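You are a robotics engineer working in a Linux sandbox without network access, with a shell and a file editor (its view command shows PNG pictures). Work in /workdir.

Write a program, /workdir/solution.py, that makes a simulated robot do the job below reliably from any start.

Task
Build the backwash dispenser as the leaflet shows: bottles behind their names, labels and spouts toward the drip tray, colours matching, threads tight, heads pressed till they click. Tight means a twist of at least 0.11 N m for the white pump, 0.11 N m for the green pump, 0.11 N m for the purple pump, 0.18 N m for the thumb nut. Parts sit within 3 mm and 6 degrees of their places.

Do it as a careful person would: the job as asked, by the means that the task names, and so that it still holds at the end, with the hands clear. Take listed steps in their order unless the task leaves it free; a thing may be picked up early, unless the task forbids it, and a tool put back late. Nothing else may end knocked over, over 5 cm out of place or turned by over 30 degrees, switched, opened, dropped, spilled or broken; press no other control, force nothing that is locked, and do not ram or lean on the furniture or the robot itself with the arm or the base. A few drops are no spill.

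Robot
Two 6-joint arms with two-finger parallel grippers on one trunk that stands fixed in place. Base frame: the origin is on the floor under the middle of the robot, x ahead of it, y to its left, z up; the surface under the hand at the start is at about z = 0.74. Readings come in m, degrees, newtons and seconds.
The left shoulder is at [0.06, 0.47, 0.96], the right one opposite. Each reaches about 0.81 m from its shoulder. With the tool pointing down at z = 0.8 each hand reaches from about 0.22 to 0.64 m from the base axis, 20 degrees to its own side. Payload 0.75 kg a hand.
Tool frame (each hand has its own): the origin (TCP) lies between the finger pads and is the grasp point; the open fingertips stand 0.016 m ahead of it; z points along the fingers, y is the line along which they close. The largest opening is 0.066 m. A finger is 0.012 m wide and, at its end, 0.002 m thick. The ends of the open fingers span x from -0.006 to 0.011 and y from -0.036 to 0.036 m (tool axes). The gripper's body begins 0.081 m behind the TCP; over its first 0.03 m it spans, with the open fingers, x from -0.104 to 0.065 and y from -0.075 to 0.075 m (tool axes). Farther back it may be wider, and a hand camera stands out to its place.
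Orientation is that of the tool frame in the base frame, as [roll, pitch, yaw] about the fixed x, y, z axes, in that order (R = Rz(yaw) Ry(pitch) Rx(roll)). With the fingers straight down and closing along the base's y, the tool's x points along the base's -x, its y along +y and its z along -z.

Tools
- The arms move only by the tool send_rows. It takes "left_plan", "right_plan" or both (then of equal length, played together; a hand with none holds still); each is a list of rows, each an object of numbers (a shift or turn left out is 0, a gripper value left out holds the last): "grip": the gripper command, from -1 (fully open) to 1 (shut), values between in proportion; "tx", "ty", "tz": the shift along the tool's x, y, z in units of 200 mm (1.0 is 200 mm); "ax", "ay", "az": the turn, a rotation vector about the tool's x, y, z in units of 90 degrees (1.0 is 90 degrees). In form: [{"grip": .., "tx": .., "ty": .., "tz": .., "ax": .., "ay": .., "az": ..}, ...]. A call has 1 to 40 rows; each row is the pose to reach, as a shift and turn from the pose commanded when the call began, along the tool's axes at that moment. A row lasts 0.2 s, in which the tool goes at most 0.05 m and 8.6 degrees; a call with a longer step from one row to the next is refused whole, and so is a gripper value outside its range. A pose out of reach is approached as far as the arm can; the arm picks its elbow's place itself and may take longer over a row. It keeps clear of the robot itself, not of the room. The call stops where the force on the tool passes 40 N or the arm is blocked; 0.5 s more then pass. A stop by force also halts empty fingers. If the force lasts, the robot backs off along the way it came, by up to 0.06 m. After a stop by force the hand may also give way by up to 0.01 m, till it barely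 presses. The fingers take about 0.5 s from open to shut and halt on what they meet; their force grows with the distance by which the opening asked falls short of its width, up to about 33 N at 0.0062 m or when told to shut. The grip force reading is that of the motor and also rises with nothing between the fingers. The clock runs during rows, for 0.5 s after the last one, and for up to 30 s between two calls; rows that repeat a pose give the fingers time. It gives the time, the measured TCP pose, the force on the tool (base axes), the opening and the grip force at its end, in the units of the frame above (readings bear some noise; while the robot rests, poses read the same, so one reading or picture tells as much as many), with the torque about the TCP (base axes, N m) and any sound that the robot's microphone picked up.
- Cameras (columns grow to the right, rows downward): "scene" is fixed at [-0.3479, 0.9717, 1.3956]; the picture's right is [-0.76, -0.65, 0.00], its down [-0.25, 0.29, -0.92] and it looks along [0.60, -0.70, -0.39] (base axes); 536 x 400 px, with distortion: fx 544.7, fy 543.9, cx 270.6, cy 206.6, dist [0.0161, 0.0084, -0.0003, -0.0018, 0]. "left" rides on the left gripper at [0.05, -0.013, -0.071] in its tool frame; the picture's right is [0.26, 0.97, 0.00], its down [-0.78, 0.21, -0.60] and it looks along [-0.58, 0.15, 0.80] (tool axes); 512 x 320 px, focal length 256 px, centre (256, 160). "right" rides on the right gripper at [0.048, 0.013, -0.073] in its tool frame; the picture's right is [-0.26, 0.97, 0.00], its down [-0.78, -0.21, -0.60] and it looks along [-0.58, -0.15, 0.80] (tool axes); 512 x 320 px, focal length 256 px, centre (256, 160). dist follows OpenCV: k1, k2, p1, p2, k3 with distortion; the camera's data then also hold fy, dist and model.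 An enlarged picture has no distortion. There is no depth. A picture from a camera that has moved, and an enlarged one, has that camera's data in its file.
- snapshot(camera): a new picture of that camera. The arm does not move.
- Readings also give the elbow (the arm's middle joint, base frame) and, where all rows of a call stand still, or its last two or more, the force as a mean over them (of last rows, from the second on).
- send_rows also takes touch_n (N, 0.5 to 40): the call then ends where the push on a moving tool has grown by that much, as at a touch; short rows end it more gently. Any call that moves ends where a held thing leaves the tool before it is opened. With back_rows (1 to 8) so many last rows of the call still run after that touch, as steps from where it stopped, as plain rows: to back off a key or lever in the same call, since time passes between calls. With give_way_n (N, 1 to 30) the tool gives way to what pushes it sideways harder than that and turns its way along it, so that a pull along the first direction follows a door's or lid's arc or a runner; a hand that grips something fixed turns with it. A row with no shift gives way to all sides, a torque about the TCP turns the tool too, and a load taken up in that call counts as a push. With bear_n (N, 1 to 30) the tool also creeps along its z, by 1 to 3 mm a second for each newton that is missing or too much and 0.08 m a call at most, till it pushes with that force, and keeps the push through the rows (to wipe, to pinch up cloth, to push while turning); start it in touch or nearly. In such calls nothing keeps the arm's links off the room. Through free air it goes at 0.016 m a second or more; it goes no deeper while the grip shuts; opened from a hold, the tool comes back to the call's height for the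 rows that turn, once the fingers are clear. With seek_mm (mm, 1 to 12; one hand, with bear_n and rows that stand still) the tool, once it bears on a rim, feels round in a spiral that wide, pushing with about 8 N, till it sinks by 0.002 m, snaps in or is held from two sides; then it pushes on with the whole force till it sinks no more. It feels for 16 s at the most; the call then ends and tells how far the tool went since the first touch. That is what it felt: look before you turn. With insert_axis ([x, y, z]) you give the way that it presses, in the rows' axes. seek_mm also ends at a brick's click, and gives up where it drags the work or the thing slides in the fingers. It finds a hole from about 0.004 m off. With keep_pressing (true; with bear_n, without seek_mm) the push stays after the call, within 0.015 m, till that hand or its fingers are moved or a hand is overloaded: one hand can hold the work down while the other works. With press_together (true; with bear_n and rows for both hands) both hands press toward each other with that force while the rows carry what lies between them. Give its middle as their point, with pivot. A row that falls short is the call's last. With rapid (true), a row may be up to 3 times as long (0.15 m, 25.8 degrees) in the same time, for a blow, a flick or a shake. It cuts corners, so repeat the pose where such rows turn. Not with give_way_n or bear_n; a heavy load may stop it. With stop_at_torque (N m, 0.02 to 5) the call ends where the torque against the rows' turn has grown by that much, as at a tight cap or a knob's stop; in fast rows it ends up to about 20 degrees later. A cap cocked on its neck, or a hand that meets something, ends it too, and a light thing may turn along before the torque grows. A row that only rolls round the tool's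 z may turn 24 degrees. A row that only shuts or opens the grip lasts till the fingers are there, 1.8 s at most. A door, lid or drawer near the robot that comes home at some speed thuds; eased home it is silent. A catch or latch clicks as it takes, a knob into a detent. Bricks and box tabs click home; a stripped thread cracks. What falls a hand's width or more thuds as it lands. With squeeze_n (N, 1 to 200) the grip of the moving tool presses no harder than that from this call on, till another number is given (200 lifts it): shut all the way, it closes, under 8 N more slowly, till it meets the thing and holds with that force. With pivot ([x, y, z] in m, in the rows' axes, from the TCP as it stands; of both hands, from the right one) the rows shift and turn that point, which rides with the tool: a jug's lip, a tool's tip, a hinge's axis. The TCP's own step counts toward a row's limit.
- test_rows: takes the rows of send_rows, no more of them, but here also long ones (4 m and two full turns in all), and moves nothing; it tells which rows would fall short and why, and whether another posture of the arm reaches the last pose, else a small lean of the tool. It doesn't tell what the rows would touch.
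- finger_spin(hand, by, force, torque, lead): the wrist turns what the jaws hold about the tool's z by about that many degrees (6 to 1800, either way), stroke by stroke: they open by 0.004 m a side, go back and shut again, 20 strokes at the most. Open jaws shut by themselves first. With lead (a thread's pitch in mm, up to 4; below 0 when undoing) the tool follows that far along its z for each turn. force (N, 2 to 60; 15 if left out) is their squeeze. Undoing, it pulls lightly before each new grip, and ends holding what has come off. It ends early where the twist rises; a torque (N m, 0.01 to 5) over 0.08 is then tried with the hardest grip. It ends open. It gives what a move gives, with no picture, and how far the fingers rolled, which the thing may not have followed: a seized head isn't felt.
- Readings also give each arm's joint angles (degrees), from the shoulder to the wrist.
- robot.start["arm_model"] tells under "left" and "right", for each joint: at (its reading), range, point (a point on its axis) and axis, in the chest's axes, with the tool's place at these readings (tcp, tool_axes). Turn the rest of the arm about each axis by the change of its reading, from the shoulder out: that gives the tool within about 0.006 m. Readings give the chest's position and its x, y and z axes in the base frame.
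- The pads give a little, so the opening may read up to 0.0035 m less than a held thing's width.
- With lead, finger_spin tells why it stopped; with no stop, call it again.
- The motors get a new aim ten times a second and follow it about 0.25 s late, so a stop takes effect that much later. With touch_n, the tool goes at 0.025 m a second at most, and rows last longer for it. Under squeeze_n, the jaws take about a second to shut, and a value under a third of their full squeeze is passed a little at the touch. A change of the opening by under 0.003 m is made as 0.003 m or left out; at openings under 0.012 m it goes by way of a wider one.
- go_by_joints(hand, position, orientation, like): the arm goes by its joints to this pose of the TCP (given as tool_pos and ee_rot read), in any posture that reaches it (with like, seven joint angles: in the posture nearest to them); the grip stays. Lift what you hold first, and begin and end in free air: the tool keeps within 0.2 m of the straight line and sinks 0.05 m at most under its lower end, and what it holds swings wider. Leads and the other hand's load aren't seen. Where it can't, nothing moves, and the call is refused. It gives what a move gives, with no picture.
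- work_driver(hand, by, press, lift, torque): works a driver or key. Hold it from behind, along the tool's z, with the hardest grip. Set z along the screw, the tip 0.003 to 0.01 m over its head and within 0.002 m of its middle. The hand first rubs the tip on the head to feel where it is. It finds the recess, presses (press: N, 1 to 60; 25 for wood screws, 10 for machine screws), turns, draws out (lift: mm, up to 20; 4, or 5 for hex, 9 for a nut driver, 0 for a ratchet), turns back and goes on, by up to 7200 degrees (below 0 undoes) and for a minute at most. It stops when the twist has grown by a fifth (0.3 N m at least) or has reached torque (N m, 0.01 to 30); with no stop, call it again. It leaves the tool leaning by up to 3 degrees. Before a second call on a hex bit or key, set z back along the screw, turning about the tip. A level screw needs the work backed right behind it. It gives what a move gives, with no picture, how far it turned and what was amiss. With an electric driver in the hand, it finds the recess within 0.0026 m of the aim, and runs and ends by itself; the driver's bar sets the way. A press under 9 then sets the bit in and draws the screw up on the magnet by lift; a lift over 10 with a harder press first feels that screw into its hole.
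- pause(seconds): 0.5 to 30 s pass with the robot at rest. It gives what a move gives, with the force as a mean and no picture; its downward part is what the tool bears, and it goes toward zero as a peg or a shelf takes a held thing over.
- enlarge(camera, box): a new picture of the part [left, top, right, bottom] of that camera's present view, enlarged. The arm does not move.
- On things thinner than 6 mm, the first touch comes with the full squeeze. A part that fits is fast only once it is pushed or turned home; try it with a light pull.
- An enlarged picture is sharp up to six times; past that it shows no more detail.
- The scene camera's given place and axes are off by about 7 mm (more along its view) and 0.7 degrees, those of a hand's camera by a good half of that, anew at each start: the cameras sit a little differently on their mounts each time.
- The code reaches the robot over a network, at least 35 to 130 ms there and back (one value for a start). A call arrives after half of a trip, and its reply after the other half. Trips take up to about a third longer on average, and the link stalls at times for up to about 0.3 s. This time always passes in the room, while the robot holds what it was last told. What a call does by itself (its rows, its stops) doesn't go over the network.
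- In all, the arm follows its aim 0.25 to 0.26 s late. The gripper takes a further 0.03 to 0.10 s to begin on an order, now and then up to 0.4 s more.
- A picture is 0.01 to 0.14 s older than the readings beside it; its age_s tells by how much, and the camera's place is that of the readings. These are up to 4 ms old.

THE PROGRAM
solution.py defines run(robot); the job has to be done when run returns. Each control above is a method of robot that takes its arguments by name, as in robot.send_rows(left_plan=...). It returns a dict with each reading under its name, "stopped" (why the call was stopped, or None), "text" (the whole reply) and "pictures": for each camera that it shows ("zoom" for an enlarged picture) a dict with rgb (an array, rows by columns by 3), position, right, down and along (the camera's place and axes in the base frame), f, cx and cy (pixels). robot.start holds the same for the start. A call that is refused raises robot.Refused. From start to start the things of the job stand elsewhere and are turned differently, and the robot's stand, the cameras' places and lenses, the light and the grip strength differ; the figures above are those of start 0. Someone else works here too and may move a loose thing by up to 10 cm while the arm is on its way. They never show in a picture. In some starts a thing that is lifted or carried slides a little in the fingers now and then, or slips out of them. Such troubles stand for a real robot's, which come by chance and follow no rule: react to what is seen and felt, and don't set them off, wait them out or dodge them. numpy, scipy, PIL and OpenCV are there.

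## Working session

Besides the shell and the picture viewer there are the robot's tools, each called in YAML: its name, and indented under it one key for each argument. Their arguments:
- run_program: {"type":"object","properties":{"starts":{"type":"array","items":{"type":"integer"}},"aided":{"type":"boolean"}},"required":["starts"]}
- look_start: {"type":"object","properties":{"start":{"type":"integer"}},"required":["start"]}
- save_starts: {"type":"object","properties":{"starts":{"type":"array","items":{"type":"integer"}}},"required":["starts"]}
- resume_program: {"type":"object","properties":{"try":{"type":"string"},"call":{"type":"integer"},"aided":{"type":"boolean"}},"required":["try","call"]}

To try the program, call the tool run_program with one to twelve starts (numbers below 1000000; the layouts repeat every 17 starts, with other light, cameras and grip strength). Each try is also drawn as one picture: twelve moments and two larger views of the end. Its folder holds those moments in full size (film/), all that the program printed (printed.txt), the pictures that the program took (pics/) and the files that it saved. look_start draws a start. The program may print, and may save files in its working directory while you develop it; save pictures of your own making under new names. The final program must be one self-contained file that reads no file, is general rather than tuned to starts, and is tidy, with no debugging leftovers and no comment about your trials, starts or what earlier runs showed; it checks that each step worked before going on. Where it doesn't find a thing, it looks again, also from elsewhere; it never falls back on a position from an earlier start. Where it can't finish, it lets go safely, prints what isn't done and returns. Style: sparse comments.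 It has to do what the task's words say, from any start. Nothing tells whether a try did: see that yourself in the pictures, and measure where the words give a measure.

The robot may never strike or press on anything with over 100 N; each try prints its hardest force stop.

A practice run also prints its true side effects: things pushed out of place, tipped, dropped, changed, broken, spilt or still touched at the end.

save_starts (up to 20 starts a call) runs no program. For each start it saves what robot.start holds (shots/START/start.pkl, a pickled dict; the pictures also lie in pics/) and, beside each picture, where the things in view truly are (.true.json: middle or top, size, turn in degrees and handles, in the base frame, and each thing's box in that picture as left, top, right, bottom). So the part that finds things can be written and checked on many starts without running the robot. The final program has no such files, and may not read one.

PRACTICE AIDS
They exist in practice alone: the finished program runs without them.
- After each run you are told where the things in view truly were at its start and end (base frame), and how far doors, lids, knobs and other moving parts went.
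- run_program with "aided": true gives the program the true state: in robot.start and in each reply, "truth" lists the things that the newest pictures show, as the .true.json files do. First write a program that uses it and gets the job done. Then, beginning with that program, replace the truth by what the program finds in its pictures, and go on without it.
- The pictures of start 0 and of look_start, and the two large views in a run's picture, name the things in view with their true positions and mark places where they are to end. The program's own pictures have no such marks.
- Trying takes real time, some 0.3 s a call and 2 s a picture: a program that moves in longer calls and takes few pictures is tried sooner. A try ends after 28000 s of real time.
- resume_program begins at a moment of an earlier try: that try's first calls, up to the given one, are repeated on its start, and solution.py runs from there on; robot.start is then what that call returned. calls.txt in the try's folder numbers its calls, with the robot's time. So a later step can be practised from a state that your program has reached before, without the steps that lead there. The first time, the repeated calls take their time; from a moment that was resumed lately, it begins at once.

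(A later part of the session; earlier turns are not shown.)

```bash
cd /workdir && cat src/d_fit.py src/e_arm.py
```

```text
# ---------------------------------------------------------------- fitting shapes to pictures

TONE = np.log(np.arange(256, dtype=np.float32) + 30)


class Picture:
    def __init__(self, data, camera):
        self.rgb = np.array(data['rgb'], np.uint8)
        self.f, self.centre = data['f'], np.array([data['cx'], data['cy']]) - 0.5
        self.size = np.array(self.rgb.shape[1::-1])
        self.camera = camera
        self.tone = cv2.GaussianBlur(TONE[self.rgb], (0, 0), 0.8)
        self.maps, self.tints = {}, None

    def hues(self):
        """Red and blue against green, and green itself, as logarithms."""
        L = np.log(cv2.GaussianBlur(self.rgb.astype(np.float32), (0, 0), 1) + 10)
        return np.dstack([L[..., ::2] - L[..., 1:2], L[..., 1]])

    def classify(self, cast):
        """Sorts the pixels by how their colour differs from that of the table."""
        table = np.r_[cast, np.percentile(self.hues[..., 2], 85)]
        bare = (norm(self.hues[..., :2] - cast) < 0.03) & (self.hues[..., 2] > table[2] - 0.6)
        if bare.sum() > 4000:
            table = np.median(self.hues[bare], axis=0)
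        self.shades = self.hues - table
        r, b, light = np.moveaxis(self.shades, 2, 0)
        grey = (b - r > 0.09) & (b < 0.3) & (r > -0.17) & (b > 0.03)
        self.tints = (WHITE * (grey & (light > -0.3)) | DARK * (grey & (light < -0.15)) | GREEN * ((r < -0.15) & (b < 0.04))
                      | PURPLE * ((b > 0.27) & (r > -0.02)) | BRASS * ((b < -0.35) & (r < 0.27) & (light > -0.9))
                      | WOOD * ((abs(b + 0.26) < 0.15) & (abs(r - 0.15) < 0.08) & (light > -0.8))
                      | AMBER * ((r > np.where(light < -0.6, 0.08, 0.22)) & (b < 0.08) & (b > -1.2 * r - 0.03))
                      | BARE * ((np.hypot(r, b) < 0.045) & (light > -0.7))).astype(np.uint8)

    def at(self, image, X):
        u = np.clip(np.round(self.project(X)), 0, self.size - 1).astype(int)
        return image[u[..., 1], u[..., 0]]

    def shows(self, X, others):
        return self.inside(self.project(X), 4) & ~hidden(self.camera.p, X, others)

    def local(self, X):
        return apply(inv(self.camera.T), X)

    def project(self, X):
        c = self.local(X)
        return c[..., :2] / np.maximum(c[..., 2:], 1e-3) * self.f + self.centre

    def inside(self, u, margin=2):
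        return ((u >= margin) & (u <= self.size - 1 - margin)).all(-1)

    def rays(self, u):
        d = (np.asarray(u, float) - self.centre) / self.f
        return np.concatenate([d, np.ones_like(d[..., :1])], -1) @ self.camera.T[:3, :3].T

    def lift(self, u, z):
        """The points at height z that are seen at the pixels u."""
        d, eye = self.rays(u), self.camera.p
        return eye + d * (z - eye[2]) / np.minimum(d[..., 2:], -1e-3)


def sample(image, u):
    u = u.astype(np.float32)
    return cv2.remap(image, u[..., 0], u[..., 1], cv2.INTER_LINEAR, borderMode=cv2.BORDER_REPLICATE)


def hidden(eye, X, bodies, own=None, grow=0.7 * MM):
    out = np.zeros(len(X), bool)
    length = norm(X - eye)
    d = (X - eye) / length[:, None]
    for body in bodies:
        c = body.middle - eye
        near = ~out & (norm(d * np.clip(d @ c, 0, length)[:, None] - c) < body.shape.radius + grow)
        if near.any() and not (body.eye and norm(body.eye.p - eye) < 0.02):
            W = inv(body.T)
            joined = own is not None and (body is own or body is own.parent)
            out[near] = body.shape.hides(apply(W, eye), apply(W, X[near]), -0.35 * MM if joined else grow)
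    return out


def outline(pic, body, others=(), spacing=5.0, margin=3):
    """The visible edge samples of a body: points, picture normals, polarity, weight, curve."""
    E, T = body.shape.edges, body.T
    K = inv(pic.camera.T) @ T
    c = apply(K, E[:, :3])
    z = np.maximum(c[:, 2:], 1e-3)
    t = E[:, 3:6] @ K[:3, :3].T
    step = (t[:, :2] - c[:, :2] / z * t[:, 2:]) / z * pic.f * MM
    stride = 2 ** np.clip(np.round(np.log2(spacing / (norm(step) + 1e-6))), 0, 5)
    keep = (c[:, 2] > 0.02) & (E[:, 12] % stride == 0)
    E, stride, step = E[keep], stride[keep], step[keep]
    view = unit(inv(K)[:3, 3] - E[:, :3])
    side = unit(np.cross(E[:, 3:6], view))
    facing = (side * unit(E[:, 6:9])).sum(1)
    loose = norm(E[:, 6:9]) == 0
    side *= np.where(loose, np.sign(E[:, 9]), np.sign(facing))[:, None]
    local = E[:, :3] + side * np.abs(E[:, 9:10])
    X = apply(T, local)
    u = pic.project(X)
    n = unit(step[:, ::-1] * (1, -1))
    n *= np.sign(((pic.project(apply(T, local + side * 1e-4)) - u) * n).sum(1))[:, None]
    corner = norm(E[:, 6:9]) > 1.2
    contour = ~corner | (np.abs(facing) > 0.7)
    keep = pic.inside(u, margin) & (contour | (E[:, 9] == 0)) & (np.abs((view * E[:, 3:6]).sum(1)) < 0.96)
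    probe = apply(T, local + unit(E[:, 6:9]) * 0.42 * np.abs(E[:, 9:10]))
    keep[keep] = ~hidden(pic.camera.p, probe[keep], [body], body)
    keep[keep] = ~hidden(pic.camera.p, X[keep], [b for b in others if b is not body], body)
    weight = E[:, 11] * np.where(contour, 1, 0.5) * np.minimum(stride, 8) / 8
    return local[keep], n[keep], (E[:, 10] * contour)[keep], weight[keep], E[keep, 13].astype(int)


def balanced(weight, n):
    """Weights under which the short ends of a long thing count nearly as much as its sides."""
    M = np.linalg.inv((n.T * weight) @ n / weight.sum() + 0.07 * np.eye(2))
    even = weight * ((n @ M) * n).sum(1)
    return even * weight.sum() / even.sum()


def edge_peaks(pic, u, n, pol, reach):
    """Offsets and strengths of the picture's edges along each normal."""
    k = np.arange(-reach - 2, reach + 3)
    line = u[:, None] + n[:, None] * k[:, None]
    along = (n[:, ::-1] * (1.5, -1.5))[:, None]
    tone = sum(sample(pic.tone, line + s * along) for s in (-1, 0, 1)) / 3
    g = (tone[:, 2:] - tone[:, :-2]) / 2
    m = np.sqrt((g * g).mean(2))
    a, b, c = m[:, :-2], m[:, 1:-1], m[:, 2:]
    peak = (b > a) & (b >= c) & (g[:, 1:-1].sum(2) * pol[:, None] >= 0) & pic.inside(line[:, 2:-2], 1)
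    offset = k[2:-2] + np.clip(0.5 * (a - c) / np.minimum(a - 2 * b + c, -1e-9), -0.5, 0.5)
    strength = peak * b * b / (b * b + 0.014 ** 2) * (0.6 + 0.4 * b / (b + 0.05))
    best = np.argsort(-strength * np.exp(-0.5 * (offset / reach) ** 2), axis=1)[:, :6]
    return np.take_along_axis(offset, best, 1), np.take_along_axis(strength, best, 1)


class Track:
    """The edges of one body in one picture, with the picture's edges near them."""

    def __init__(self, pic, body, others, reach):
        self.pic, self.body = pic, body
        self.local, self.n, pol, self.weight, self.curve = outline(pic, body, others)
        if len(self.local):
            X = apply(body.T, self.local)
            self.u = pic.project(X)
            self.scale = pic.f * MM / pic.local(X)[:, 2]
            pixels = int(np.clip(reach * np.median(self.scale), 4, 70))
            self.offset, self.strength = edge_peaks(pic, self.u, self.n, pol, pixels)

    def match(self, blur):
        X = apply(self.body.T, self.local)
        miss = self.offset - ((self.pic.project(X) - self.u) * self.n).sum(1)[:, None]
        sigma = np.hypot(blur * self.scale, 0.6)
        w = self.strength * np.exp(-0.5 * (miss / sigma[:, None]) ** 2)
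        total = w.sum(1) + 1e-9
        return X, (w * miss).sum(1) / total, total / (total + 0.15), sigma, w.max(1)

    def equations(self, nodes, blur):
        """The normal equations, allowing for each edge being drawn a little off as a whole."""
        X, miss, trust, sigma, _ = self.match(blur)
        c = self.pic.local(X)
        g = np.c_[self.n, -(self.n * c[:, :2]).sum(1) / c[:, 2]] * self.pic.f / c[:, 2:]
        g = g @ self.pic.camera.T[:3, :3].T
        J = np.zeros((len(X), 6 * len(nodes)))
        for i, node in enumerate(nodes):
            sign = (node in self.body.chain()) - (node in self.pic.camera.chain())
            if sign:
                J[:, 6 * i:6 * i + 6] = sign * np.c_[g, np.cross(X - node.p, g)] @ reframe(node.T)
        A, w = np.c_[J, miss], 0.4 * trust * self.weight / sigma ** 2 * max(1, blur / 0.4) ** 2
        starts = np.unique(self.curve, return_index=True)[1]
        sums = np.add.reduceat(A * w[:, None], starts)
        slack = np.add.reduceat(w, starts) + 1 / np.hypot(0.15 * self.scale[starts], 0.2) ** 2
        N = (A.T * w) @ A - (sums.T / slack) @ sums
        return N[:-1, :-1], N[:-1, -1]


class Fit:
    """Moves the free nodes (node: prior covariance) till the bodies' edges meet those in the pictures."""

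    def __init__(self, pics, bodies, free, others=(), reach=4.0, priors=None, pairs=None):
        self.nodes = list(free)
        priors = {**{node: node.rel for node in free}, **(priors or {})}
        others = list(dict.fromkeys([*bodies, *others]))
        P = np.zeros((6 * len(free),) * 2)
        for i, node in enumerate(free):
            P[6 * i:6 * i + 6, 6 * i:6 * i + 6] = np.linalg.inv(free[node])
        self.H = P
        for span, blurs in ((reach, np.geomspace(reach / 2, 0.4, 7)), (1.5, (0.4, 0.3, 0.2, 0.2, 0.2))):
            tracks = [Track(pic, body, others, span) for pic, body in pairs or itertools.product(pics, bodies)]
            self.tracks = [t for t in tracks if len(t.local)]
            for blur in blurs if free else ():
                H = P
                b = P @ np.concatenate([twist(inv(node.rel) @ priors[node]) for node in free])
                for track in self.tracks:
                    dH, db = track.equations(self.nodes, blur)
                    H, b = H + dH, b + db
                for node, d in zip(free, np.linalg.solve(H, b).reshape(-1, 6)):
                    node.rel = node.rel @ untwist(d)
                self.H = H
        self.seen, self.found = {}, {}
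        for track in self.tracks:
            hit = np.minimum(track.match(0.35)[4] / 0.4, 1)
            self.seen[track.body] = self.seen.get(track.body, 0) + track.weight.sum()
            self.found[track.body] = self.found.get(track.body, 0) + balanced(track.weight, track.n) @ hit

    def score(self, body):
        """The share of the body's visible edges that the pictures bear out."""
        return self.found.get(body, 0) / (self.seen.get(body, 0) + 1.0)

    def cov(self, node):
        i = 6 * self.nodes.index(node)
        return np.linalg.inv(self.H)[i:i + 6, i:i + 6]


def edge_maps(pic, level):
    """How strongly each place of the reduced picture shows an edge: 16 signed, then 8 unsigned directions."""
    if level not in pic.maps:
        tone = pic.tone
        if level > 1:
            tone = cv2.resize(tone, None, fx=1 / level, fy=1 / level, interpolation=cv2.INTER_AREA)
        g = (cv2.Sobel(tone, cv2.CV_32F, 1, 0) + 1j * cv2.Sobel(tone, cv2.CV_32F, 0, 1)) / 8
        g = np.take_along_axis(g, np.abs(g).argmax(2)[..., None], 2)[..., 0]
        m = np.abs(g) + 1e-9
        strength = m * m / (m * m + 0.025 ** 2) * (0.6 + 0.4 * m / (m + 0.08))
        maps = [strength * np.maximum((g * np.exp(-1j * np.pi * k / 8)).real / m, 0) ** 8 for k in range(16)]
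        maps += [np.maximum(maps[k], maps[k + 8]) for k in range(8)]
        cross = cv2.getStructuringElement(cv2.MORPH_CROSS, (3, 3))
        pic.maps[level] = np.array([cv2.GaussianBlur(cv2.dilate(m.astype(np.float32), cross), (0, 0), 0.7)
                                    for m in maps])
    return pic.maps[level]


def search(pic, body, poses, reach, others=(), grain=2.0, keep=4, on_table=True):
    """Slides the body's outline, in each pose, over the picture; gives the best poses with their scores."""
    home, found = body.rel, []
    scale = pic.f * MM / max(pic.local(apply(poses[0], body.shape.middle))[2], 0.03)
    level = 2 ** int(np.clip(np.round(np.log2(grain * scale / 1.5)), 0, 4))
    R = int(reach * scale / level) + 1
    maps, painted = edge_maps(pic, level), pic.tints is not None and len(body.tints)
    if painted:
        tints, layer = np.unique(body.tints, return_inverse=True)
        maps = np.r_[maps, [cv2.resize(np.float32(pic.tints & t > 0), maps.shape[:0:-1], interpolation=cv2.INTER_AREA)
                            for t in tints]]
    maps = np.pad(maps, ((0, 0), (2 * R + 2,) * 2, (2 * R + 2,) * 2), constant_values=0.25)
    for T in poses:
        body.T = T
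        local, n, pol, weight, _ = outline(pic, body, others, 4.0 * level, -R * level)
        if len(local) < 6:
            continue
        k = np.round(np.arctan2(n[:, 1], n[:, 0]) * 8 / np.pi).astype(int)
        k = np.where(pol == 0, 16 + k % 8, (k + 8 * (pol < 0)) % 16)
        weight = balanced(weight, n)
        if painted:
            on = pic.inside(pic.project(apply(T, body.shape.spots)), -R * level)
            local, k = np.r_[local, body.shape.spots[on]], np.r_[k, 24 + layer[on]]
            weight = np.r_[weight, np.full(on.sum(), 0.4 * weight.sum() / len(on))]
        u = np.round((pic.project(apply(T, local)) + 0.5) / level - 0.5).astype(int) + R + 2
        total = np.zeros((2 * R + 1,) * 2, np.float32)
        for (x, y), j, w in zip(u, k, weight):
            total += np.float32(w) * maps[j, y:y + 2 * R + 1, x:x + 2 * R + 1]
        total /= weight.sum() + 1.0
        tops = np.argwhere(total >= ndimage.maximum_filter(total, 5))
        for y, x in tops[np.argsort(-total[tuple(tops.T)])[:keep]]:
            to = pic.project(body.middle) + (np.array([x, y]) - R) * level
            if on_table:
                to = pic.lift(to, body.middle[2])
            else:
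                to = pic.camera.p + pic.rays(to) * pic.local(body.middle)[2]
            found.append((total[y, x], shift(*to - body.middle) @ T))
    body.rel = home
    best, ends = [], np.array([body.shape.lo, body.shape.hi])
    for score, T in sorted(found, key=lambda f: -f[0]):
        if len(best) < keep and all(norm(apply(T, ends) - apply(B, ends)).max() > 3 * grain * MM for _, B in best):
            best.append((score, T))
    return best



# ---------------------------------------------------------------- arms

UPPER, ELBOW_SET, FOREARM, HAND = 0.3, 0.06, 0.3, 0.2
FLANGE = np.array([[0, 0, 1.0], [0, 1, 0], [-1, 0, 0]])
DOWN = frame(np.diag([-1.0, 1, -1]))
PLAY = np.array([0.3, 0.65, 0.42, 0.1, 0.18, 0.28])     # degrees by which friction holds each joint back
WIDEST = 66


class Trouble(Exception):
    pass


class Slipped(Trouble):
    pass


def pointing(azimuth, tilt, roll=0.0):
    return turn(EZ, azimuth) @ turn(EY, -tilt) @ DOWN @ turn(EZ, roll)


def strain(Q):
    """How awkward postures are; infinite where the arm should not go."""
    waist, shoulder, elbow, roll, bend, spin = np.moveaxis(Q, -1, 0)
    ok = ((abs(waist) < 85) & (shoulder > -50) & (shoulder < 67) & (elbow > 33) & (elbow < 150)
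          & (abs(roll) < 171) & (bend > 9) & (bend < 122) & (abs(spin) < 171))
    excess = [(shoulder - 55) / 7, (62 - elbow) / 14, (elbow - 130) / 12, (abs(roll) - 140) / 16,
              (30 - bend) / 9, (bend - 105) / 9, (abs(spin) - 145) / 13]
    return np.where(ok, (np.maximum(excess, 0) ** 2).sum(0), np.inf)


class Arm:
    def __init__(self, link, name):
        self.link, self.name, self.side = link, name, 1 if name == 'left' else -1
        self.shoulder = np.array([0.06, 0.47 * self.side, 0]) + link.reading['chest position']
        self.errors = np.zeros(9)
        self.fix = np.zeros(6)
        self.hand = Node(np.eye(4))
        self.fingers, self.pinch = Node(np.eye(4), self.hand), Node(np.eye(4), self.hand)
        self.held, self.width, self.casts = None, 0, []
        self.update()
        start = link.robot.start['pictures'][name]
        axes = Rotation.from_matrix(np.c_[start['right'], start['down'], start['along']]).as_matrix()
        self.camera = Node(inv(self.read) @ frame(axes, start['position']), self.hand)
        self.body = Node(np.eye(4), self.hand, hand_shape(None, self.side), self.camera)
        self.command = self.read
        self.bias, self.taut = np.zeros(6), np.zeros(6)
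        self.map_view(Picture(start, self.camera))

    def __repr__(self):
        return self.name

    def fk(self, q):
        A = turn(EZ, q[0]) @ turn(EY, q[1])
        F = shift(*self.shoulder) @ A @ shift(ELBOW_SET, 0, UPPER) @ turn(EY, q[2] - 90) @ shift(FOREARM)
        return F @ turn(EX, q[3]) @ turn(EY, q[4]) @ turn(EX, q[5]) @ frame(FLANGE, (HAND, 0, 0))

    def ik(self, T):
        w = T[..., :3, 3] - HAND * T[..., :3, 2] - self.shoulder
        upper, d = np.hypot(UPPER, ELBOW_SET), norm(w)
        waist, rise = np.arctan2(w[..., 1], w[..., 0]), np.arcsin(w[..., 2] / d)
        lift = np.arccos(np.clip((upper ** 2 + d * d - FOREARM ** 2) / (2 * upper * d), -1, 1))
        pitch = np.arccos(np.clip((FOREARM ** 2 + d * d - upper ** 2) / (2 * FOREARM * d), -1, 1)) - rise
        shoulder = np.arctan2(UPPER, ELBOW_SET) - rise - lift
        x, y, z = np.moveaxis(T[..., :3, :3] @ FLANGE.T, (-2, -1), (0, 1))
        x, y = x * np.cos(waist) + y * np.sin(waist), y * np.cos(waist) - x * np.sin(waist)
        x, z = x * np.cos(pitch) - z * np.sin(pitch), z * np.cos(pitch) + x * np.sin(pitch)
        return np.stack([waist, shoulder, pitch - shoulder + np.pi / 2, np.arctan2(y[0], -z[0]),
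                         np.arccos(np.clip(x[0], -1, 1)), np.arctan2(x[1], x[2])], -1) / DEG

    def offsets(self, q, errors=None):
        """How far the joints truly are from their readings."""
        e = self.errors if errors is None else errors
        a = np.moveaxis(q, -1, 0) * DEG
        pitch = a[1] + a[2] - np.pi / 2
        droop = np.cos(pitch) * np.cos(a[4]) * np.cos(a[3]) - np.sin(pitch) * np.sin(a[4])
        return e[:6] + np.stack([0 * pitch, e[6] * (np.sin(a[1] + 0.2) - 0.6), e[7] * (np.cos(pitch) - 0.85),
                                 -e[8] * np.cos(pitch) * np.sin(a[4]) * np.sin(a[3]), e[8] * droop, 0 * pitch], -1)

    def pose(self, q):
        T = self.fk(q + self.offsets(q))
        return frame(rot(self.fix[3:]) @ T[:3, :3], T[:3, 3] + self.fix[:3])

    def joints(self, T):
        """The joint readings at which the hand truly is at T."""
        T = np.array(T)
        T[..., :3, :3] = rot(-self.fix[3:]) @ T[..., :3, :3]
        T[..., :3, 3] -= self.fix[:3]
        q = self.ik(T)
        return q - self.offsets(q - self.offsets(q))

    def model(self):
        return self.fk(self.q + self.offsets(self.q))

    def trust_sight(self):
        T, M = self.hand.rel, self.model()
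        self.fix = np.r_[T[:3, 3] - M[:3, 3], rvec(T[:3, :3] @ M[:3, :3].T)]

    def trust_joints(self):
        self.fix = np.zeros(6)
        self.update()

    def update(self):
        def get(key):
            return np.array(self.link.reading[f'{self.name}_{key}'], float)
        self.read = frame(Rotation.from_euler('xyz', get('ee_rot'), degrees=True).as_matrix(), get('tool_pos'))
        self.q = self.ik(self.read)
        self.flipped = get('joint angles')[5] < 0
        self.gap, self.force, self.torque = get('finger_gap') / MM, get('contact_force'), get('wrist_torque')
        self.hand.rel = self.pose(self.q)
        self.fingers.shape = finger_shape(round(float(self.gap)), 0.8)

    def send(self, poses, gap=None, **options):
        """Plays commanded poses; gives the reason if the robot stopped short."""
        for i in range(0, len(poses), 40):
            rows = [dict(zip(('tx', 'ty', 'tz', 'ax', 'ay', 'az'),
                             (twist(inv(self.command) @ T) / np.repeat([0.2, np.pi / 2], 3)).round(7).tolist()))
                    for T in poses[i:i + 40]]
            if gap is not None:
                rows[0]['grip'] = float(np.clip(1 - 2 * gap / WIDEST, -1, 1))
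            stopped = self.link.call('send_rows', **{self.name + '_plan': rows}, **options)['stopped']
            self.command = self.read if stopped else poses[i:i + 40][-1]
            if stopped:
                self.taut = np.zeros(6)
            if self.held and gap is None and self.gap < self.width - 4:
                raise Slipped(f'the {self.held} slipped out')
            if stopped:
                return stopped

    def grip(self, gap, squeeze=200, rows=1):
        self.send([self.command] * rows, gap, squeeze_n=squeeze)

    def follow(self, way, speed=1.0, free=True, rest=0, **options):
        """Goes through joint readings, leading each joint by what friction and weight take off it."""
        aims, last = [self.ik(self.command)], self.q
        for q in way:
            self.taut = np.clip(self.taut + (q - last) / 0.12, -1, 1)
            aims.append(q + self.bias + self.taut * PLAY)
            last = q
        aims = np.array(aims)
        s = np.linspace(0, len(way), 4 * len(way) + int(np.abs(np.diff(aims, axis=0)).sum() / 3) + 1)

        def at(s):
            return [self.fk(q) for q in np.array([np.interp(s, range(len(aims)), a) for a in aims.T]).T]
        fine = at(s)
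        steps = np.array([twist(inv(A) @ B) for A, B in zip(fine, fine[1:])])
        time = np.r_[0, np.cumsum(np.maximum(norm(steps[:, :3]) / 0.04, norm(steps[:, 3:]) / (7.5 * DEG)))]
        n = int(time[-1] / speed) + 1
        pace = np.r_[0.35, 0.7, np.ones(n - 2), 0.7, 0.35] if n > 3 else np.ones(n)
        poses = at(np.interp(np.cumsum(pace) / pace.sum() * time[-1], time, s))
        stopped = self.send(poses[:-1] + [fine[-1]] * (1 + rest), **options)
        if free and not stopped:
            self.bias = np.clip(aims[-1] - self.q - self.taut * PLAY, -4, 4)
        return stopped

    def relax(self):
        """Takes the strain off whatever the hand holds."""
        self.taut = np.zeros(6)
        self.follow([self.q], 0.3, free=False)

    def line(self, A, B):
        d = twist(inv(A) @ B)
        n = int(max(norm(d[:3]) / 0.008, norm(d[3:]) / (4 * DEG))) + 1
        return self.joints([between(A, B, s) for s in np.arange(1, n + 1) / n])

    def slide(self, T, speed=0.25, **options):
        way = self.line(self.hand.T, T)
        if np.abs(np.diff(np.vstack([self.q, way]), axis=0)).max() > 45 or way[:, 2].min() < 20:
            raise Trouble(f'the {self.name} arm cannot get there')
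        return self.follow(way, speed, **options)

    def miss(self, T, point):
        """What takes the hand to T: the shift of a point of it and a turn, in the room's axes."""
        H = self.hand.T
        return np.r_[apply(T, point) - apply(H, point), rvec(T[:3, :3] @ H[:3, :3].T)]

    def settle(self, T, mm=(0.7, 0.7, 1.5), degrees=(1.0, 1.0, 1.0), point=(0, 0, 0), tries=10):
        """Edges up to T in free air, sparing joints that would first have to take up their play."""
        scale = np.r_[np.ones(3) * mm * MM, np.ones(3) * degrees * DEG]
        for _ in range(tries):
            miss = self.miss(T, point) / scale
            if np.abs(miss).max() < 1:
                return True
            J = np.array([self.miss(self.pose(self.q + 0.01 * d), point) / scale / 0.01 for d in np.eye(6)]).T
            best = None
            for use in itertools.product((0, 1), repeat=3):
                use = np.r_[use, 1, 1, 1]
                A = J * use
                step = np.linalg.solve(A.T @ A + 0.02 * np.eye(6), A.T @ miss)
                doubt = use * (0.05 + 0.15 * PLAY * (1 - self.taut * np.sign(step)))
                cost = ((miss - A @ step) ** 2).sum() + ((J * doubt) ** 2).sum()
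                if best is None or cost < best[0]:
                    best = cost, step
            if self.follow([self.q + best[1]]):
                break
        return np.abs(self.miss(T, point) / scale).max() < 1

    def unflip(self, q):
        """Goes by the joints to a posture with the wrist bent the usual way."""
        T = self.fk(q)
        like = np.insert(q * (-self.side, 1, 1, -self.side, 1, -self.side), 2, 0)
        self.link.call('go_by_joints', hand=self.name, position=T[:3, 3].tolist(), like=like.tolist(),
                       orientation=Rotation.from_matrix(T[:3, :3]).as_euler('xyz', degrees=True).tolist())
        self.command, self.taut = T, np.zeros(6)

    def map_view(self, wide):
        u = np.mgrid[4:wide.size[0]:8, 4:wide.size[1]:8].transpose(1, 2, 0)
        X = self.camera.p + 0.3 * wide.rays(u.reshape(-1, 2))
        free = ~hidden(self.camera.p, X, [self.fingers], grow=1.5 * MM).reshape(u.shape[:2])
        self.view = free & wide.inside(u, 10), wide.f / 8, wide.centre / 8

    def sees(self, c):
        """Whether points, given in the camera's axes, show in the picture past the open fingers."""
        free, f, centre = self.view
        u = np.clip(c[..., :2] / np.maximum(c[..., 2:], 1e-4) * f + centre, 0, np.array(free.shape) - 1).astype(int)
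        return free[u[..., 0], u[..., 1]]

    def picture(self, box=None):
        if box is not None:
            reply = self.link.call('enlarge', camera=self.name, box=[int(v) for v in box])
            return Picture(reply['pictures']['zoom'], self.camera)
        wide = Picture(self.link.call('snapshot', camera=self.name)['pictures'][self.name], self.camera)
        if self.casts:
            wide.classify(np.median(self.casts, axis=0))
        return wide

    def enlarge(self, wide, X, most=4.0):
        """A closer picture of the points X, in a list; none if they fill the wide one."""
        u = np.clip(wide.project(X), 0, wide.size)
        share = max((np.ptp(u, axis=0) / wide.size).max() + 0.06, 1 / most)
        if share > 0.75:
            return []
        half = share * wide.size / 2
        middle = np.clip((u.min(0) + u.max(0)) / 2, half, wide.size - half)
        return [self.picture([*middle - half, *middle + half])]


class Link:
    def __init__(self, robot):
        self.robot, self.reading, self.heard = robot, dict(robot.start), ''
        self.arms = [Arm(self, 'left'), Arm(self, 'right')]

    def call(self, name, **arguments):
        try:
            reply = getattr(self.robot, name)(**arguments)
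        except self.robot.Refused as refusal:
            raise Trouble(f'{name} was refused: {refusal}')
        self.reading.update({key: value for key, value in reply.items() if key != 'pictures'})
        self.heard += str(reply.get('sound') or '')
        for arm in self.arms:
            arm.update()
        return reply
```

```bash
cd /workdir && cat src/f_plan.py src/g_world.py
```

```text
# ---------------------------------------------------------------- planning

PAD = 3.5       # mm from the TCP to the middle of the pads, along the tool's x
MAKESHIFT = 2   # the cost of a grasp that only serves to fetch a pump


def pinch(point, R, depth):
    return shift(*np.array(point) * MM) @ R @ shift(-PAD * MM, 0, -depth * MM)


@functools.lru_cache
def grasps(kind):
    """Hand poses in the part's frame, the widths held, the openings to come with, and the costs."""
    out = []

    def around(z, width, depth, most, cost=0, spare=18):
        for azimuth, tilt in itertools.product(range(0, 360, 10), np.arange(-most, most + 1, 7.5)):
            out.append((pinch((0, 0, z), pointing(azimuth, tilt), depth), width, width + spare, cost))

    def across(z, width, depth, places, skews=(0,), cost=0):
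        for y, azimuth, tilt, skew in itertools.product(both(places), (90, -90), range(-55, 56, 5), both(skews)):
            out.append((pinch((0, y, z), turn(EY, skew) @ pointing(azimuth, tilt), depth), width, width + 16,
                        (y / 45) ** 2 + (skew / 12) ** 2 + cost))

    def endwise(y, z, width, depth, cost):
        for place, azimuth, tilt in itertools.product(pm(y), (0, 180), range(-50, 51, 5)):
            out.append((pinch((0, place, z), pointing(azimuth, tilt), depth), width, width + 16, cost))

    def both(values):
        return sorted({*values, *np.negative(values)})

    if kind == 'pump':
        around(11, 33.4, 8, 142.5, spare=14)
        for z, width in ((-13, 15), (-50, 5.4), (-70, 5.4), (-88, 5.4)):
            around(z, width, 12, 142.5, MAKESHIFT + abs(z) / 40, spare=14)
        for azimuth, side in itertools.product(range(0, 360, 5), (90, -90)):
            out.append((pinch((0, 0, 9.7), pointing(azimuth, 90, side), 24.5), 19.4, 32, MAKESHIFT))
    elif kind == 'holder':
        for y, z, side, tilt, roll in itertools.product(pm(90.6), (40, 50, 60), pm(1), range(40, 81, 5), (0, 180)):
            out.append((pinch((-12 * side, y, z), pointing(0, tilt * side, roll), 5), 7.4, 26, 0))
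    elif kind == 'tray':
        across(13, 46, 10, (0, 25, 50, 75))
        endwise(103.7, 12, 2.5, 11, 4)
    elif kind == 'grid':
        across(23, 14, 8, (35,))
        endwise(35, 23, 24, 8, 1.5)
    elif kind == 'bar':
        across(4, 42, 7, (0, 35, 70), (0, 7, 14, 21))
        across(5.5, 42, 13, (0, 35), cost=3)
    else:
        around(*dict(bottle=(112, 24.6, 4, 75), nut=(12, 27, 9, 60), head=(13, 25.6, 8, 60))[kind])
    return [np.array(column) for column in zip(*out)]


def tilt_of(T):
    return np.arccos(np.clip(T[..., 2, 2], -1, 1)) / DEG


class Space:
    """The things that a hand has to keep clear of."""

    def __init__(self, bodies, bounds, floor=TABLE):
        self.X = np.vstack([apply(b.T, b.shape.points) for b in bodies]).astype(np.float32)
        self.X = self.X[self.X[:, 2] > TABLE + 3 * MM]
        self.bounds, self.floor, self.known = bounds, floor, {}

    def room(self, shape, T, far=0.03):
        """The shape's distance from things and walls, and its height over the table, in mm."""
        C = apply(T, shape.corners)
        lo, hi = C.min(0), C.max(0)
        X = self.X[self.X[:, 2] > lo[2] - far]
        X = (X[((X > lo - far) & (X < hi + far)).all(1)] - T[:3, 3]) @ T[:3, :3]
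        X = X[((X > shape.lo - far) & (X < shape.hi + far)).all(1)]
        d = min(shape.distance(X).min() if len(X) else far, far, lo[1] - self.bounds[0], self.bounds[1] - hi[1])
        return d / MM, (lo[2] - self.floor) / MM

    def hand_room(self, arm, T, gap):
        key = (arm.side, gap, (T[:3] * 2000).round().astype(int).tobytes())
            things, table = self.room(hand_shape(gap, arm.side), T)
            self.known[key] = min(things, table + 3)

    def way_out(self, arm, T, gap, length=0.055):
        """The cost of the best straight way between T and free air, and its far end."""
        best = np.inf, None
        here = self.hand_room(arm, T, gap)
        for up in (0.0, 1.0, 5.0) if here > 1 else ():
            way = [shift(*unit(up * EZ - T[:3, 2]) * length * s) @ T for s in (0.15, 0.35, 0.65, 1)]
            cost = strain(arm.joints(way)).max() / 2 + 0.02 * up
            if cost < best[0]:
                room = min(here, *[self.hand_room(arm, W, gap) - 1.5 * i for i, W in enumerate(way)])
                cost += (max(8 - room, 0) / 3.5) ** 2 if room > 1 else np.inf
                if cost < best[0]:
                    best = cost, way[-1]
                if room >= min(here, 8):
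                    break
        return best

    def travel_room(self, arm, q, gap):
        T = arm.pose(q)
        room = min(self.room(hand_shape(gap, arm.side), T))
        wrist = T[:3, 3] - HAND * T[:3, 2]
        room = min(room, (min(wrist[0], T[0, 3] - 0.04) - 0.12) / MM)
        if arm.held:
            P = T @ arm.pinch.rel @ arm.held.rel
            room = min(room, *self.room(arm.held.shape, P))
            if arm.held.kind == 'bottle' and tilt_of(P) > tilt_of(arm.held.T) + 30:
                return -np.inf
        return room

    def route(self, arm, goal, gap):
        """Joint postures that lead from where the arm is to the goal through free air."""
        ends = [(arm.pose(q)[:3, 3], self.travel_room(arm, q, gap)) for q in (arm.q, goal)]

        def clear(a, b):
            n = int(np.abs((b - a) / (1.5, 1.5, 2, 4, 4, 6)).max()) + 1
            for s in sorted(range(1, n + 1), key=lambda i: -(i & -i)):
                q = a + (b - a) * s / n
                p = arm.pose(q)[:3, 3]
                need = min(25, *[room - 2 + 0.2 * norm(p - end) / MM for end, room in ends])
                if self.travel_room(arm, q, gap) < need:
                    return False
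            return True

        def raised(q, height):
            T = arm.pose(q)
            inward = unit((arm.shoulder - T[:3, 3]) * (1, 1, 0))
            Q = arm.joints([shift(*height * EZ + back * inward) @ T for back in (0, 0.03, 0.06, 0.1, 0.15)])
            cost = strain(Q) + 0.3 * np.arange(5) + np.abs(Q - q).max(1) / 60
            return Q[cost.argmin()] if cost.min() < np.inf else q - (0, 110 * height, 0, 0, 0, 0)

        def ways():
            yield [goal]
            for height in (0.04, 0.08, 0.13, 0.2):
                top = max(ends[0][0][2], ends[1][0][2]) + height - 0.04
                yield [raised((arm.q + goal) / 2, height), goal]
                a, b = raised(arm.q, top - ends[0][0][2]), raised(goal, top - ends[1][0][2])
                yield [a, b, goal]
                yield [a, raised((a + b) / 2, 0.06), b, goal]
            chance = np.random.default_rng(0)
            for _ in range(400):
                a, b = [raised(q, chance.uniform(0.02, 0.2)) + chance.normal(0, 3, 6) for q in (arm.q, goal)]
                middle = (a + b) / 2 + chance.normal(0, (10, 15, 15, 30, 25, 30))
                if strain(np.array([a, middle, b])).max() < np.inf:
                    yield [a, middle, b, goal]

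        for way in ways():
            if all(clear(a, b) for a, b in zip([arm.q] + way, way)):
                return way
        raise Trouble(f'the {arm.name} arm finds no free way')


class Move:
    def __init__(self, cost, arm, grasp, width, gap, goal):
        self.cost, self.arm, self.grasp, self.width, self.gap, self.goal = cost, arm, grasp, width, gap, goal
        self.then = None


@functools.lru_cache
def usable_grasps(kind):
    def clear(G, width, gap, _):
        X = apply(inv(G), SHAPES[kind].points)
        return (hand_shape(int(gap), 1).distance(X).min() > 0.8 * MM
                and finger_shape(round(width + 4)).distance(X).min() > 0.5 * MM)
    ok = np.array([clear(*grasp) for grasp in zip(*grasps(kind))])
    return [column[ok] for column in grasps(kind)]


class Planner:
    """Chooses arms and grasps that take a part to one of its goal poses, by way of the table if need be."""

    def __init__(self, arms, part, space):
        self.arms, self.part, self.space = arms, part, space
        self.G, self.width, self.gap, self.cost = usable_grasps(part.kind)

    def reach(self, arm, poses, rise):
        """Cost of each grasp at each pose, and up to some height over it, for the arm alone."""
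        H = np.array(poses)[:, None] @ self.G
        lean = 180 - tilt_of(H)
        cost = (lean / 50) ** 2 + (H[..., 2, 1] / 0.35) ** 2
        corners = np.array([(-97, 0, -84), (67, 0, -79), (0, 77, -73), (0, -77, -73)]) * MM
        ok = (lean < 95) & (np.abs(H[..., 2, 1]) < 0.65) & ((H[..., 2, :3] @ corners.T).min(-1) + H[..., 2, 3] > TABLE)
        ok &= H[..., 2, 3] + 0.0156 * H[..., 2, 2] - np.abs(H[..., 2, 1]) * self.gap * MM / 2 > TABLE
        if self.part.kind == 'pump' and tilt_of(poses[0]) < 30:
            ok &= (self.cost < MAKESHIFT) & (lean > 25)
        Q = arm.joints([shift(z=s * rise) @ H[ok] for s in (0, 0.5, 1)])
        cost[~ok] = np.inf
        cost[ok] += strain(Q).max(0) + np.where(np.ptp(Q, axis=0).max(1) < 70, 0, np.inf)
        return cost

    def crowding(self, arm, pose, i):
        return self.space.way_out(arm, pose @ self.G[i], int(self.gap[i]))[0]

    def table(self, starts, goals, rise):
        """Lower bounds on the cost, by arm, start, goal and grasp."""
        return np.array([self.reach(arm, starts, 0.04)[:, None] + self.reach(arm, goals, rise) + self.cost
                         for arm in self.arms])

    def easiest(self, poses, rise=0.04):
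        """The least cost of having the hand on the part in one of these poses, and the hand's body there."""
        bound, best = np.array([self.reach(arm, poses, rise) + self.cost for arm in self.arms]), (np.inf, None)
        for k in np.argsort(bound, axis=None)[:1500]:
            a, g, i = np.unravel_index(k, bound.shape)
            if bound[a, g, i] >= best[0] - 0.2:
                break
            hand = Node(poses[g] @ self.G[i], None, hand_shape(int(self.gap[i]), self.arms[a].side))
            best = min(best, (bound[a, g, i] + self.crowding(self.arms[a], poses[g], i), hand), key=lambda b: b[0])
        return best

    def direct(self, start, goals, rise, limit=np.inf, extra=0.0):
        bound = self.table([start], goals, rise)[:, 0] + np.reshape(extra, (-1, 1))
        best = None
        for k in np.argsort(bound, axis=None)[:3000]:
            a, g, i = np.unravel_index(k, bound.shape)
            cost = bound[a, g, i]
            if cost >= limit:
                break
            cost += self.crowding(self.arms[a], start, i)
            if cost < limit:
                cost += self.crowding(self.arms[a], goals[g], i)
            if cost < limit:
                best, limit = Move(cost, self.arms[a], self.G[i], self.width[i], int(self.gap[i]), goals[g]), cost - 0.2
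        return best

    def along(self, start, way):
        """A grasp that serves all along a way, whose first pose is its end."""
        poses, best = [start] + way, None
        for arm in self.arms:
            bound = self.reach(arm, poses, 0).max(0)
            for i in np.flatnonzero(bound < np.inf):
                cost = bound[i] + max(self.crowding(arm, T, i) for T in poses)
                if cost < (best.cost if best else np.inf):
                    best = Move(cost, arm, self.G[i], self.width[i], int(self.gap[i]), way[0])
        return best

    def relay(self, start, stops, extra, goals, rise, limit=np.inf):
        """The first of two moves, to the best of the stops on the table."""
        at_stop = np.array([self.reach(arm, stops, 0.04) for arm in self.arms])
        ends = [np.array([self.reach(arm, poses, height).min(0) + self.cost for arm in self.arms])
                for poses, height in (([start], 0.04), (goals, rise))]
        for (a, arm), i in itertools.product(enumerate(self.arms), range(len(self.G))):
            if ends[0][a, i] < np.inf:
                ends[0][a, i] += self.crowding(arm, start, i)
        first, second = [(at_stop + end[:, None]).min((0, 2)) for end in ends]
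        bound, best = first + second + extra, None
        for tried, k in enumerate(np.argsort(bound)[:150]):
            if bound[k] >= limit or (best and tried > 25):
                break
            there = self.direct(start, [stops[k]], 0.04, limit - extra[k] - second[k])
            on = there and self.direct(stops[k], goals, rise, limit - extra[k] - there.cost)
            if on:
                best, best.then = there, on
                best.cost += on.cost + extra[k]
                limit = best.cost - 0.2
        return best


# ---------------------------------------------------------------- getting about and getting one's bearings

SIGHT_LINES = np.array([pointing(azimuth, slant, roll) for slant in (0, 15, 30, 45, 60)
                        for azimuth in range(0, 360, 30 if slant else 360) for roll in range(0, 360, 30)])
ERROR_MODES = np.c_[np.diag([0.3, 0.35, 0.35, 0.5, 0.5, 0.5, 0.5, 0.7, 0.3]), [-1.0, 0, 0, 2.8, 0, 0, 0, 0, 0],
                    [0, 0.85, -1.3, 0, 1.7, 0, 0, 0, 0], [0, 0, 0, 0, 0, 2.4, 0, 0, 0]]


def whitener(cov):
    return np.linalg.inv(np.linalg.cholesky(cov))


class Bearings:
    """Knows where the hands truly are and moves them through free air."""

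    def __init__(self, robot):
        self.link = Link(robot)
        self.arms = self.link.arms
        self.stand = Part('stand', shift(0.55, 0, TABLE))
        self.leaflet = Part('leaflet', shift(0.63, 0, TABLE))
        self.leaflet.attach(self.stand)
        self.things, self.sightings = [self.stand, self.leaflet], []
        self.floor, self.bounds = TABLE + 0.13, (-0.55, 0.7)
        self.parked, self.chance, self.leaflet_seen = [], np.random.default_rng(0), 10

    def other(self, arm):
        return self.arms[arm is self.arms[0]]

    def bodies(self, *without):
        return [b for b in self.things if b not in without] + [b for arm in self.arms for b in (arm.fingers, arm.body)]

    def space(self, *without, arm=None):
        bodies = [b for b in self.things if b not in without and not (arm and b is arm.held)]
        return Space(bodies + ([self.other(arm).body, self.other(arm).fingers] if arm else []), self.bounds, self.floor)

    def go(self, arm, q, speed=1.0):
        if q is None:
            raise Trouble(f'the {arm} arm finds no place to look from')
        other = self.other(arm)
        if other not in self.parked:
            self.travel(other, self.parking(other))
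        self.parked = [other]
        self.travel(arm, q, speed)

    def parking(self, arm):
        return arm.ik(shift(0.3, 0.39 * arm.side, 1.12) @ pointing(-18 * arm.side, 10))

    def travel(self, arm, q, speed=1.0):
        if arm.flipped:
            arm.unflip(self.parking(arm))
        arm.trust_joints()
        stopped = arm.follow(self.space(arm=arm).route(arm, q, round(float(arm.gap))), speed)
        if stopped:
            raise Trouble(f'the {arm} arm was stopped on its way: {stopped}')

    def vantage(self, arm, X, weights, targets, distances, others, near=0.33, wish=None):
        """The share of the weighted points that the arm's camera can see at best, and the posture for it."""
        eye = arm.camera.rel[:3, 3]
        sight = shift(*eye) @ align(EZ, (0.004, 0, 0.016) - eye)
        H = np.vstack([shift(*t) @ SIGHT_LINES @ shift(z=-d) @ inv(sight) for t in targets for d in distances])
        Q = arm.joints(H)
        keep = (strain(Q) < 4) & (H[:, 2, 3] > self.floor + 0.04)
        H, Q = H[keep], Q[keep]
        C = H @ arm.camera.rel
        c = (X - C[:, None, :3, 3]) @ C[:, :3, :3]
        gain = arm.sees(c) * np.minimum(near / norm(c), 1) ** 2 * weights
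        gain *= np.exp(-0.05 * strain(Q) - np.abs(Q - arm.q).max(1) / 1500)[:, None]
        if wish:
            gain *= wish(Q, C)[:, None]
        best, space, bound = (0, None), self.space(arm=arm), gain.sum(1)
        for k in np.argsort(-bound)[:400]:
            if bound[k] <= 1.03 * best[0]:
                break
            if space.travel_room(arm, Q[k], WIDEST) > 20:
                best = max(best, (gain[k] @ ~hidden(C[k, :3, 3], X, others), Q[k]), key=lambda b: b[0])
        return best

    def fit_camera(self, arm):
        """Finds how the camera sits on the hand, from the fingers' outlines."""
        given, pairs = {arm.camera: arm.camera.rel}, []
        for gap in (14, 40, WIDEST):
            arm.grip(gap)
            pairs.append((arm.picture(), Node(np.eye(4), arm.hand, finger_shape(round(float(arm.gap), 1)))))
        wide, fingers = pairs[-1]
        T = search(wide, fingers, [arm.hand.T @ shift(z=z * MM) for z in range(-9, 10, 3)], 14, on_table=False)[0][1]
        arm.camera.rel = inv(T) @ arm.camera.T
        for reach in (8, 5, 3):
            fit = Fit([], [], {arm.camera: spread(3.5, 0.3)}, (), reach, given, pairs)
        arm.map_view(wide)
        return np.mean([fit.score(body) for _, body in pairs])

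    def sight_stand(self, arm, wide, reach):
        probe, best = Node(self.stand.T, None, self.stand.shape), (0, None)
        steps = np.arange(-reach, reach + 1, 60) * MM
        poses = [self.stand.T @ flat(x, y, 0, yaw) for x in steps for y in steps for yaw in range(-20, 21, 4)]
        for _, probe.rel in search(wide, probe, poses, 60, [arm.fingers], 7):
            for span in (18, 10, 5):
                fit = Fit([wide], [probe], {probe: spread(20, 5)}, [arm.fingers], span)
            best = max(best, (fit.score(probe), probe.T), key=lambda b: b[0])
            if best[0] > 0.82:
                break
        if best[0] < 0.68:
            return False
        probe.T = best[1]
        pics = [wide] + arm.enlarge(wide, apply(probe.T, probe.shape.corners))
        fit = Fit(pics, [probe], {arm.hand: spread(20, 5)}, [arm.fingers], 2.5)
        self.sightings.append((arm, arm.q, inv(probe.T) @ arm.hand.T, whitener(fit.cov(arm.hand) + spread(1, 0.2))))
        around = apply(probe.T, [(x, y, 0) for x in np.arange(-0.2, 0.1, 0.03) for y in np.arange(-0.3, 0.3, 0.03)])
        arm.casts += wide.at(wide.hues[..., :2], around[wide.shows(around, [probe, arm.fingers])]).tolist()
        self.solve_joints()
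        return True

    def sight_leaflet(self, arm, wide):
        probe, others = Node(np.eye(4), None, self.leaflet.shape), [arm.fingers, self.stand]
        poses = [self.stand.T @ flat(x, y, 0, yaw) for x in (0.12, 0.18, 0.24) for y in np.arange(-0.18, 0.19, 0.06)
                 for yaw in range(-12, 13, 6)]
        for _, probe.T in search(wide, probe, poses, 35, others, 6, 2):
            for span in (16, 8, 4):
                fit = Fit([wide], [probe], {probe: spread((20, 20, 2), (0.3, 0.3, 3))}, others, span)
            seen = fit.seen.get(probe, 0) * fit.score(probe) ** 6
            if seen > self.leaflet_seen and fit.cov(probe)[1, 1] < (4 * MM) ** 2:
                self.leaflet_seen, self.leaflet.T = seen, probe.T

    def solve_joints(self):
        """Fits the stand's place and both arms' joint errors to the sightings of the stand."""
        prior = whitener(ERROR_MODES @ ERROR_MODES.T)

        def residuals(x):
            S, errors = flat(*x[:2] * MM, TABLE, x[2]), dict(zip(self.arms, x[3:].reshape(2, -1)))
            return np.concatenate([prior @ e for e in errors.values()] + [
                W @ twist(inv(S @ H) @ arm.fk(q + arm.offsets(q, errors[arm]))) for arm, q, H, W in self.sightings])
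        x = np.r_[self.stand.p[:2] / MM, yaw_of(self.stand.T), self.arms[0].errors, self.arms[1].errors]
        x = least_squares(residuals, x, loss='soft_l1', f_scale=2.5, ftol=1e-4).x
        misfit = norm(residuals(x)[18:].reshape(-1, 6))
        if len(misfit) > 3 and misfit.max() > 8:
            del self.sightings[misfit.argmax()]
            return self.solve_joints()
        self.stand.T = flat(*x[:2] * MM, TABLE, x[2])
        for arm, errors in zip(self.arms, x[3:].reshape(2, -1)):
            arm.errors = errors
            arm.trust_joints()

    def calibrate(self):
        X = self.stand.shape.edges[::25, :3]
        for arm in self.arms:
            been, camera = [], 0

            def novelty(Q, C):
                apart = np.min([norm((Q - q) * (2, 2, 1, 1, 1, 1)) for q in been] + [np.full(len(Q), 150)], axis=0)
                return (apart + 30) * (C[:, 2, 3] > TABLE + 0.26) * (1 if self.sightings else C[:, 2, 3] - TABLE)
            while sum(s[0] is arm for s in self.sightings) < 5:
                if len(been) == 12:
                    raise Trouble(f'the {arm} camera does not find the stand')
                distances = (0.3, 0.36) if self.sightings else (0.4,)
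                been.append(self.vantage(arm, apply(self.stand.T, X), 1, [self.stand.p], distances, (), 0.4, novelty)[1])
                if camera < 0.6:
                    self.go(arm, self.parking(arm) + (0, 5 * len(been), -5 * len(been), 0, 0, 0))
                    camera = self.fit_camera(arm)
                self.go(arm, been[-1])
                wide = arm.picture()
                if self.sight_stand(arm, wide, 30 if self.sightings else 120) and self.leaflet_seen < 50:
                    self.sight_leaflet(arm, wide)
        self.leaflet.attach(None)
```

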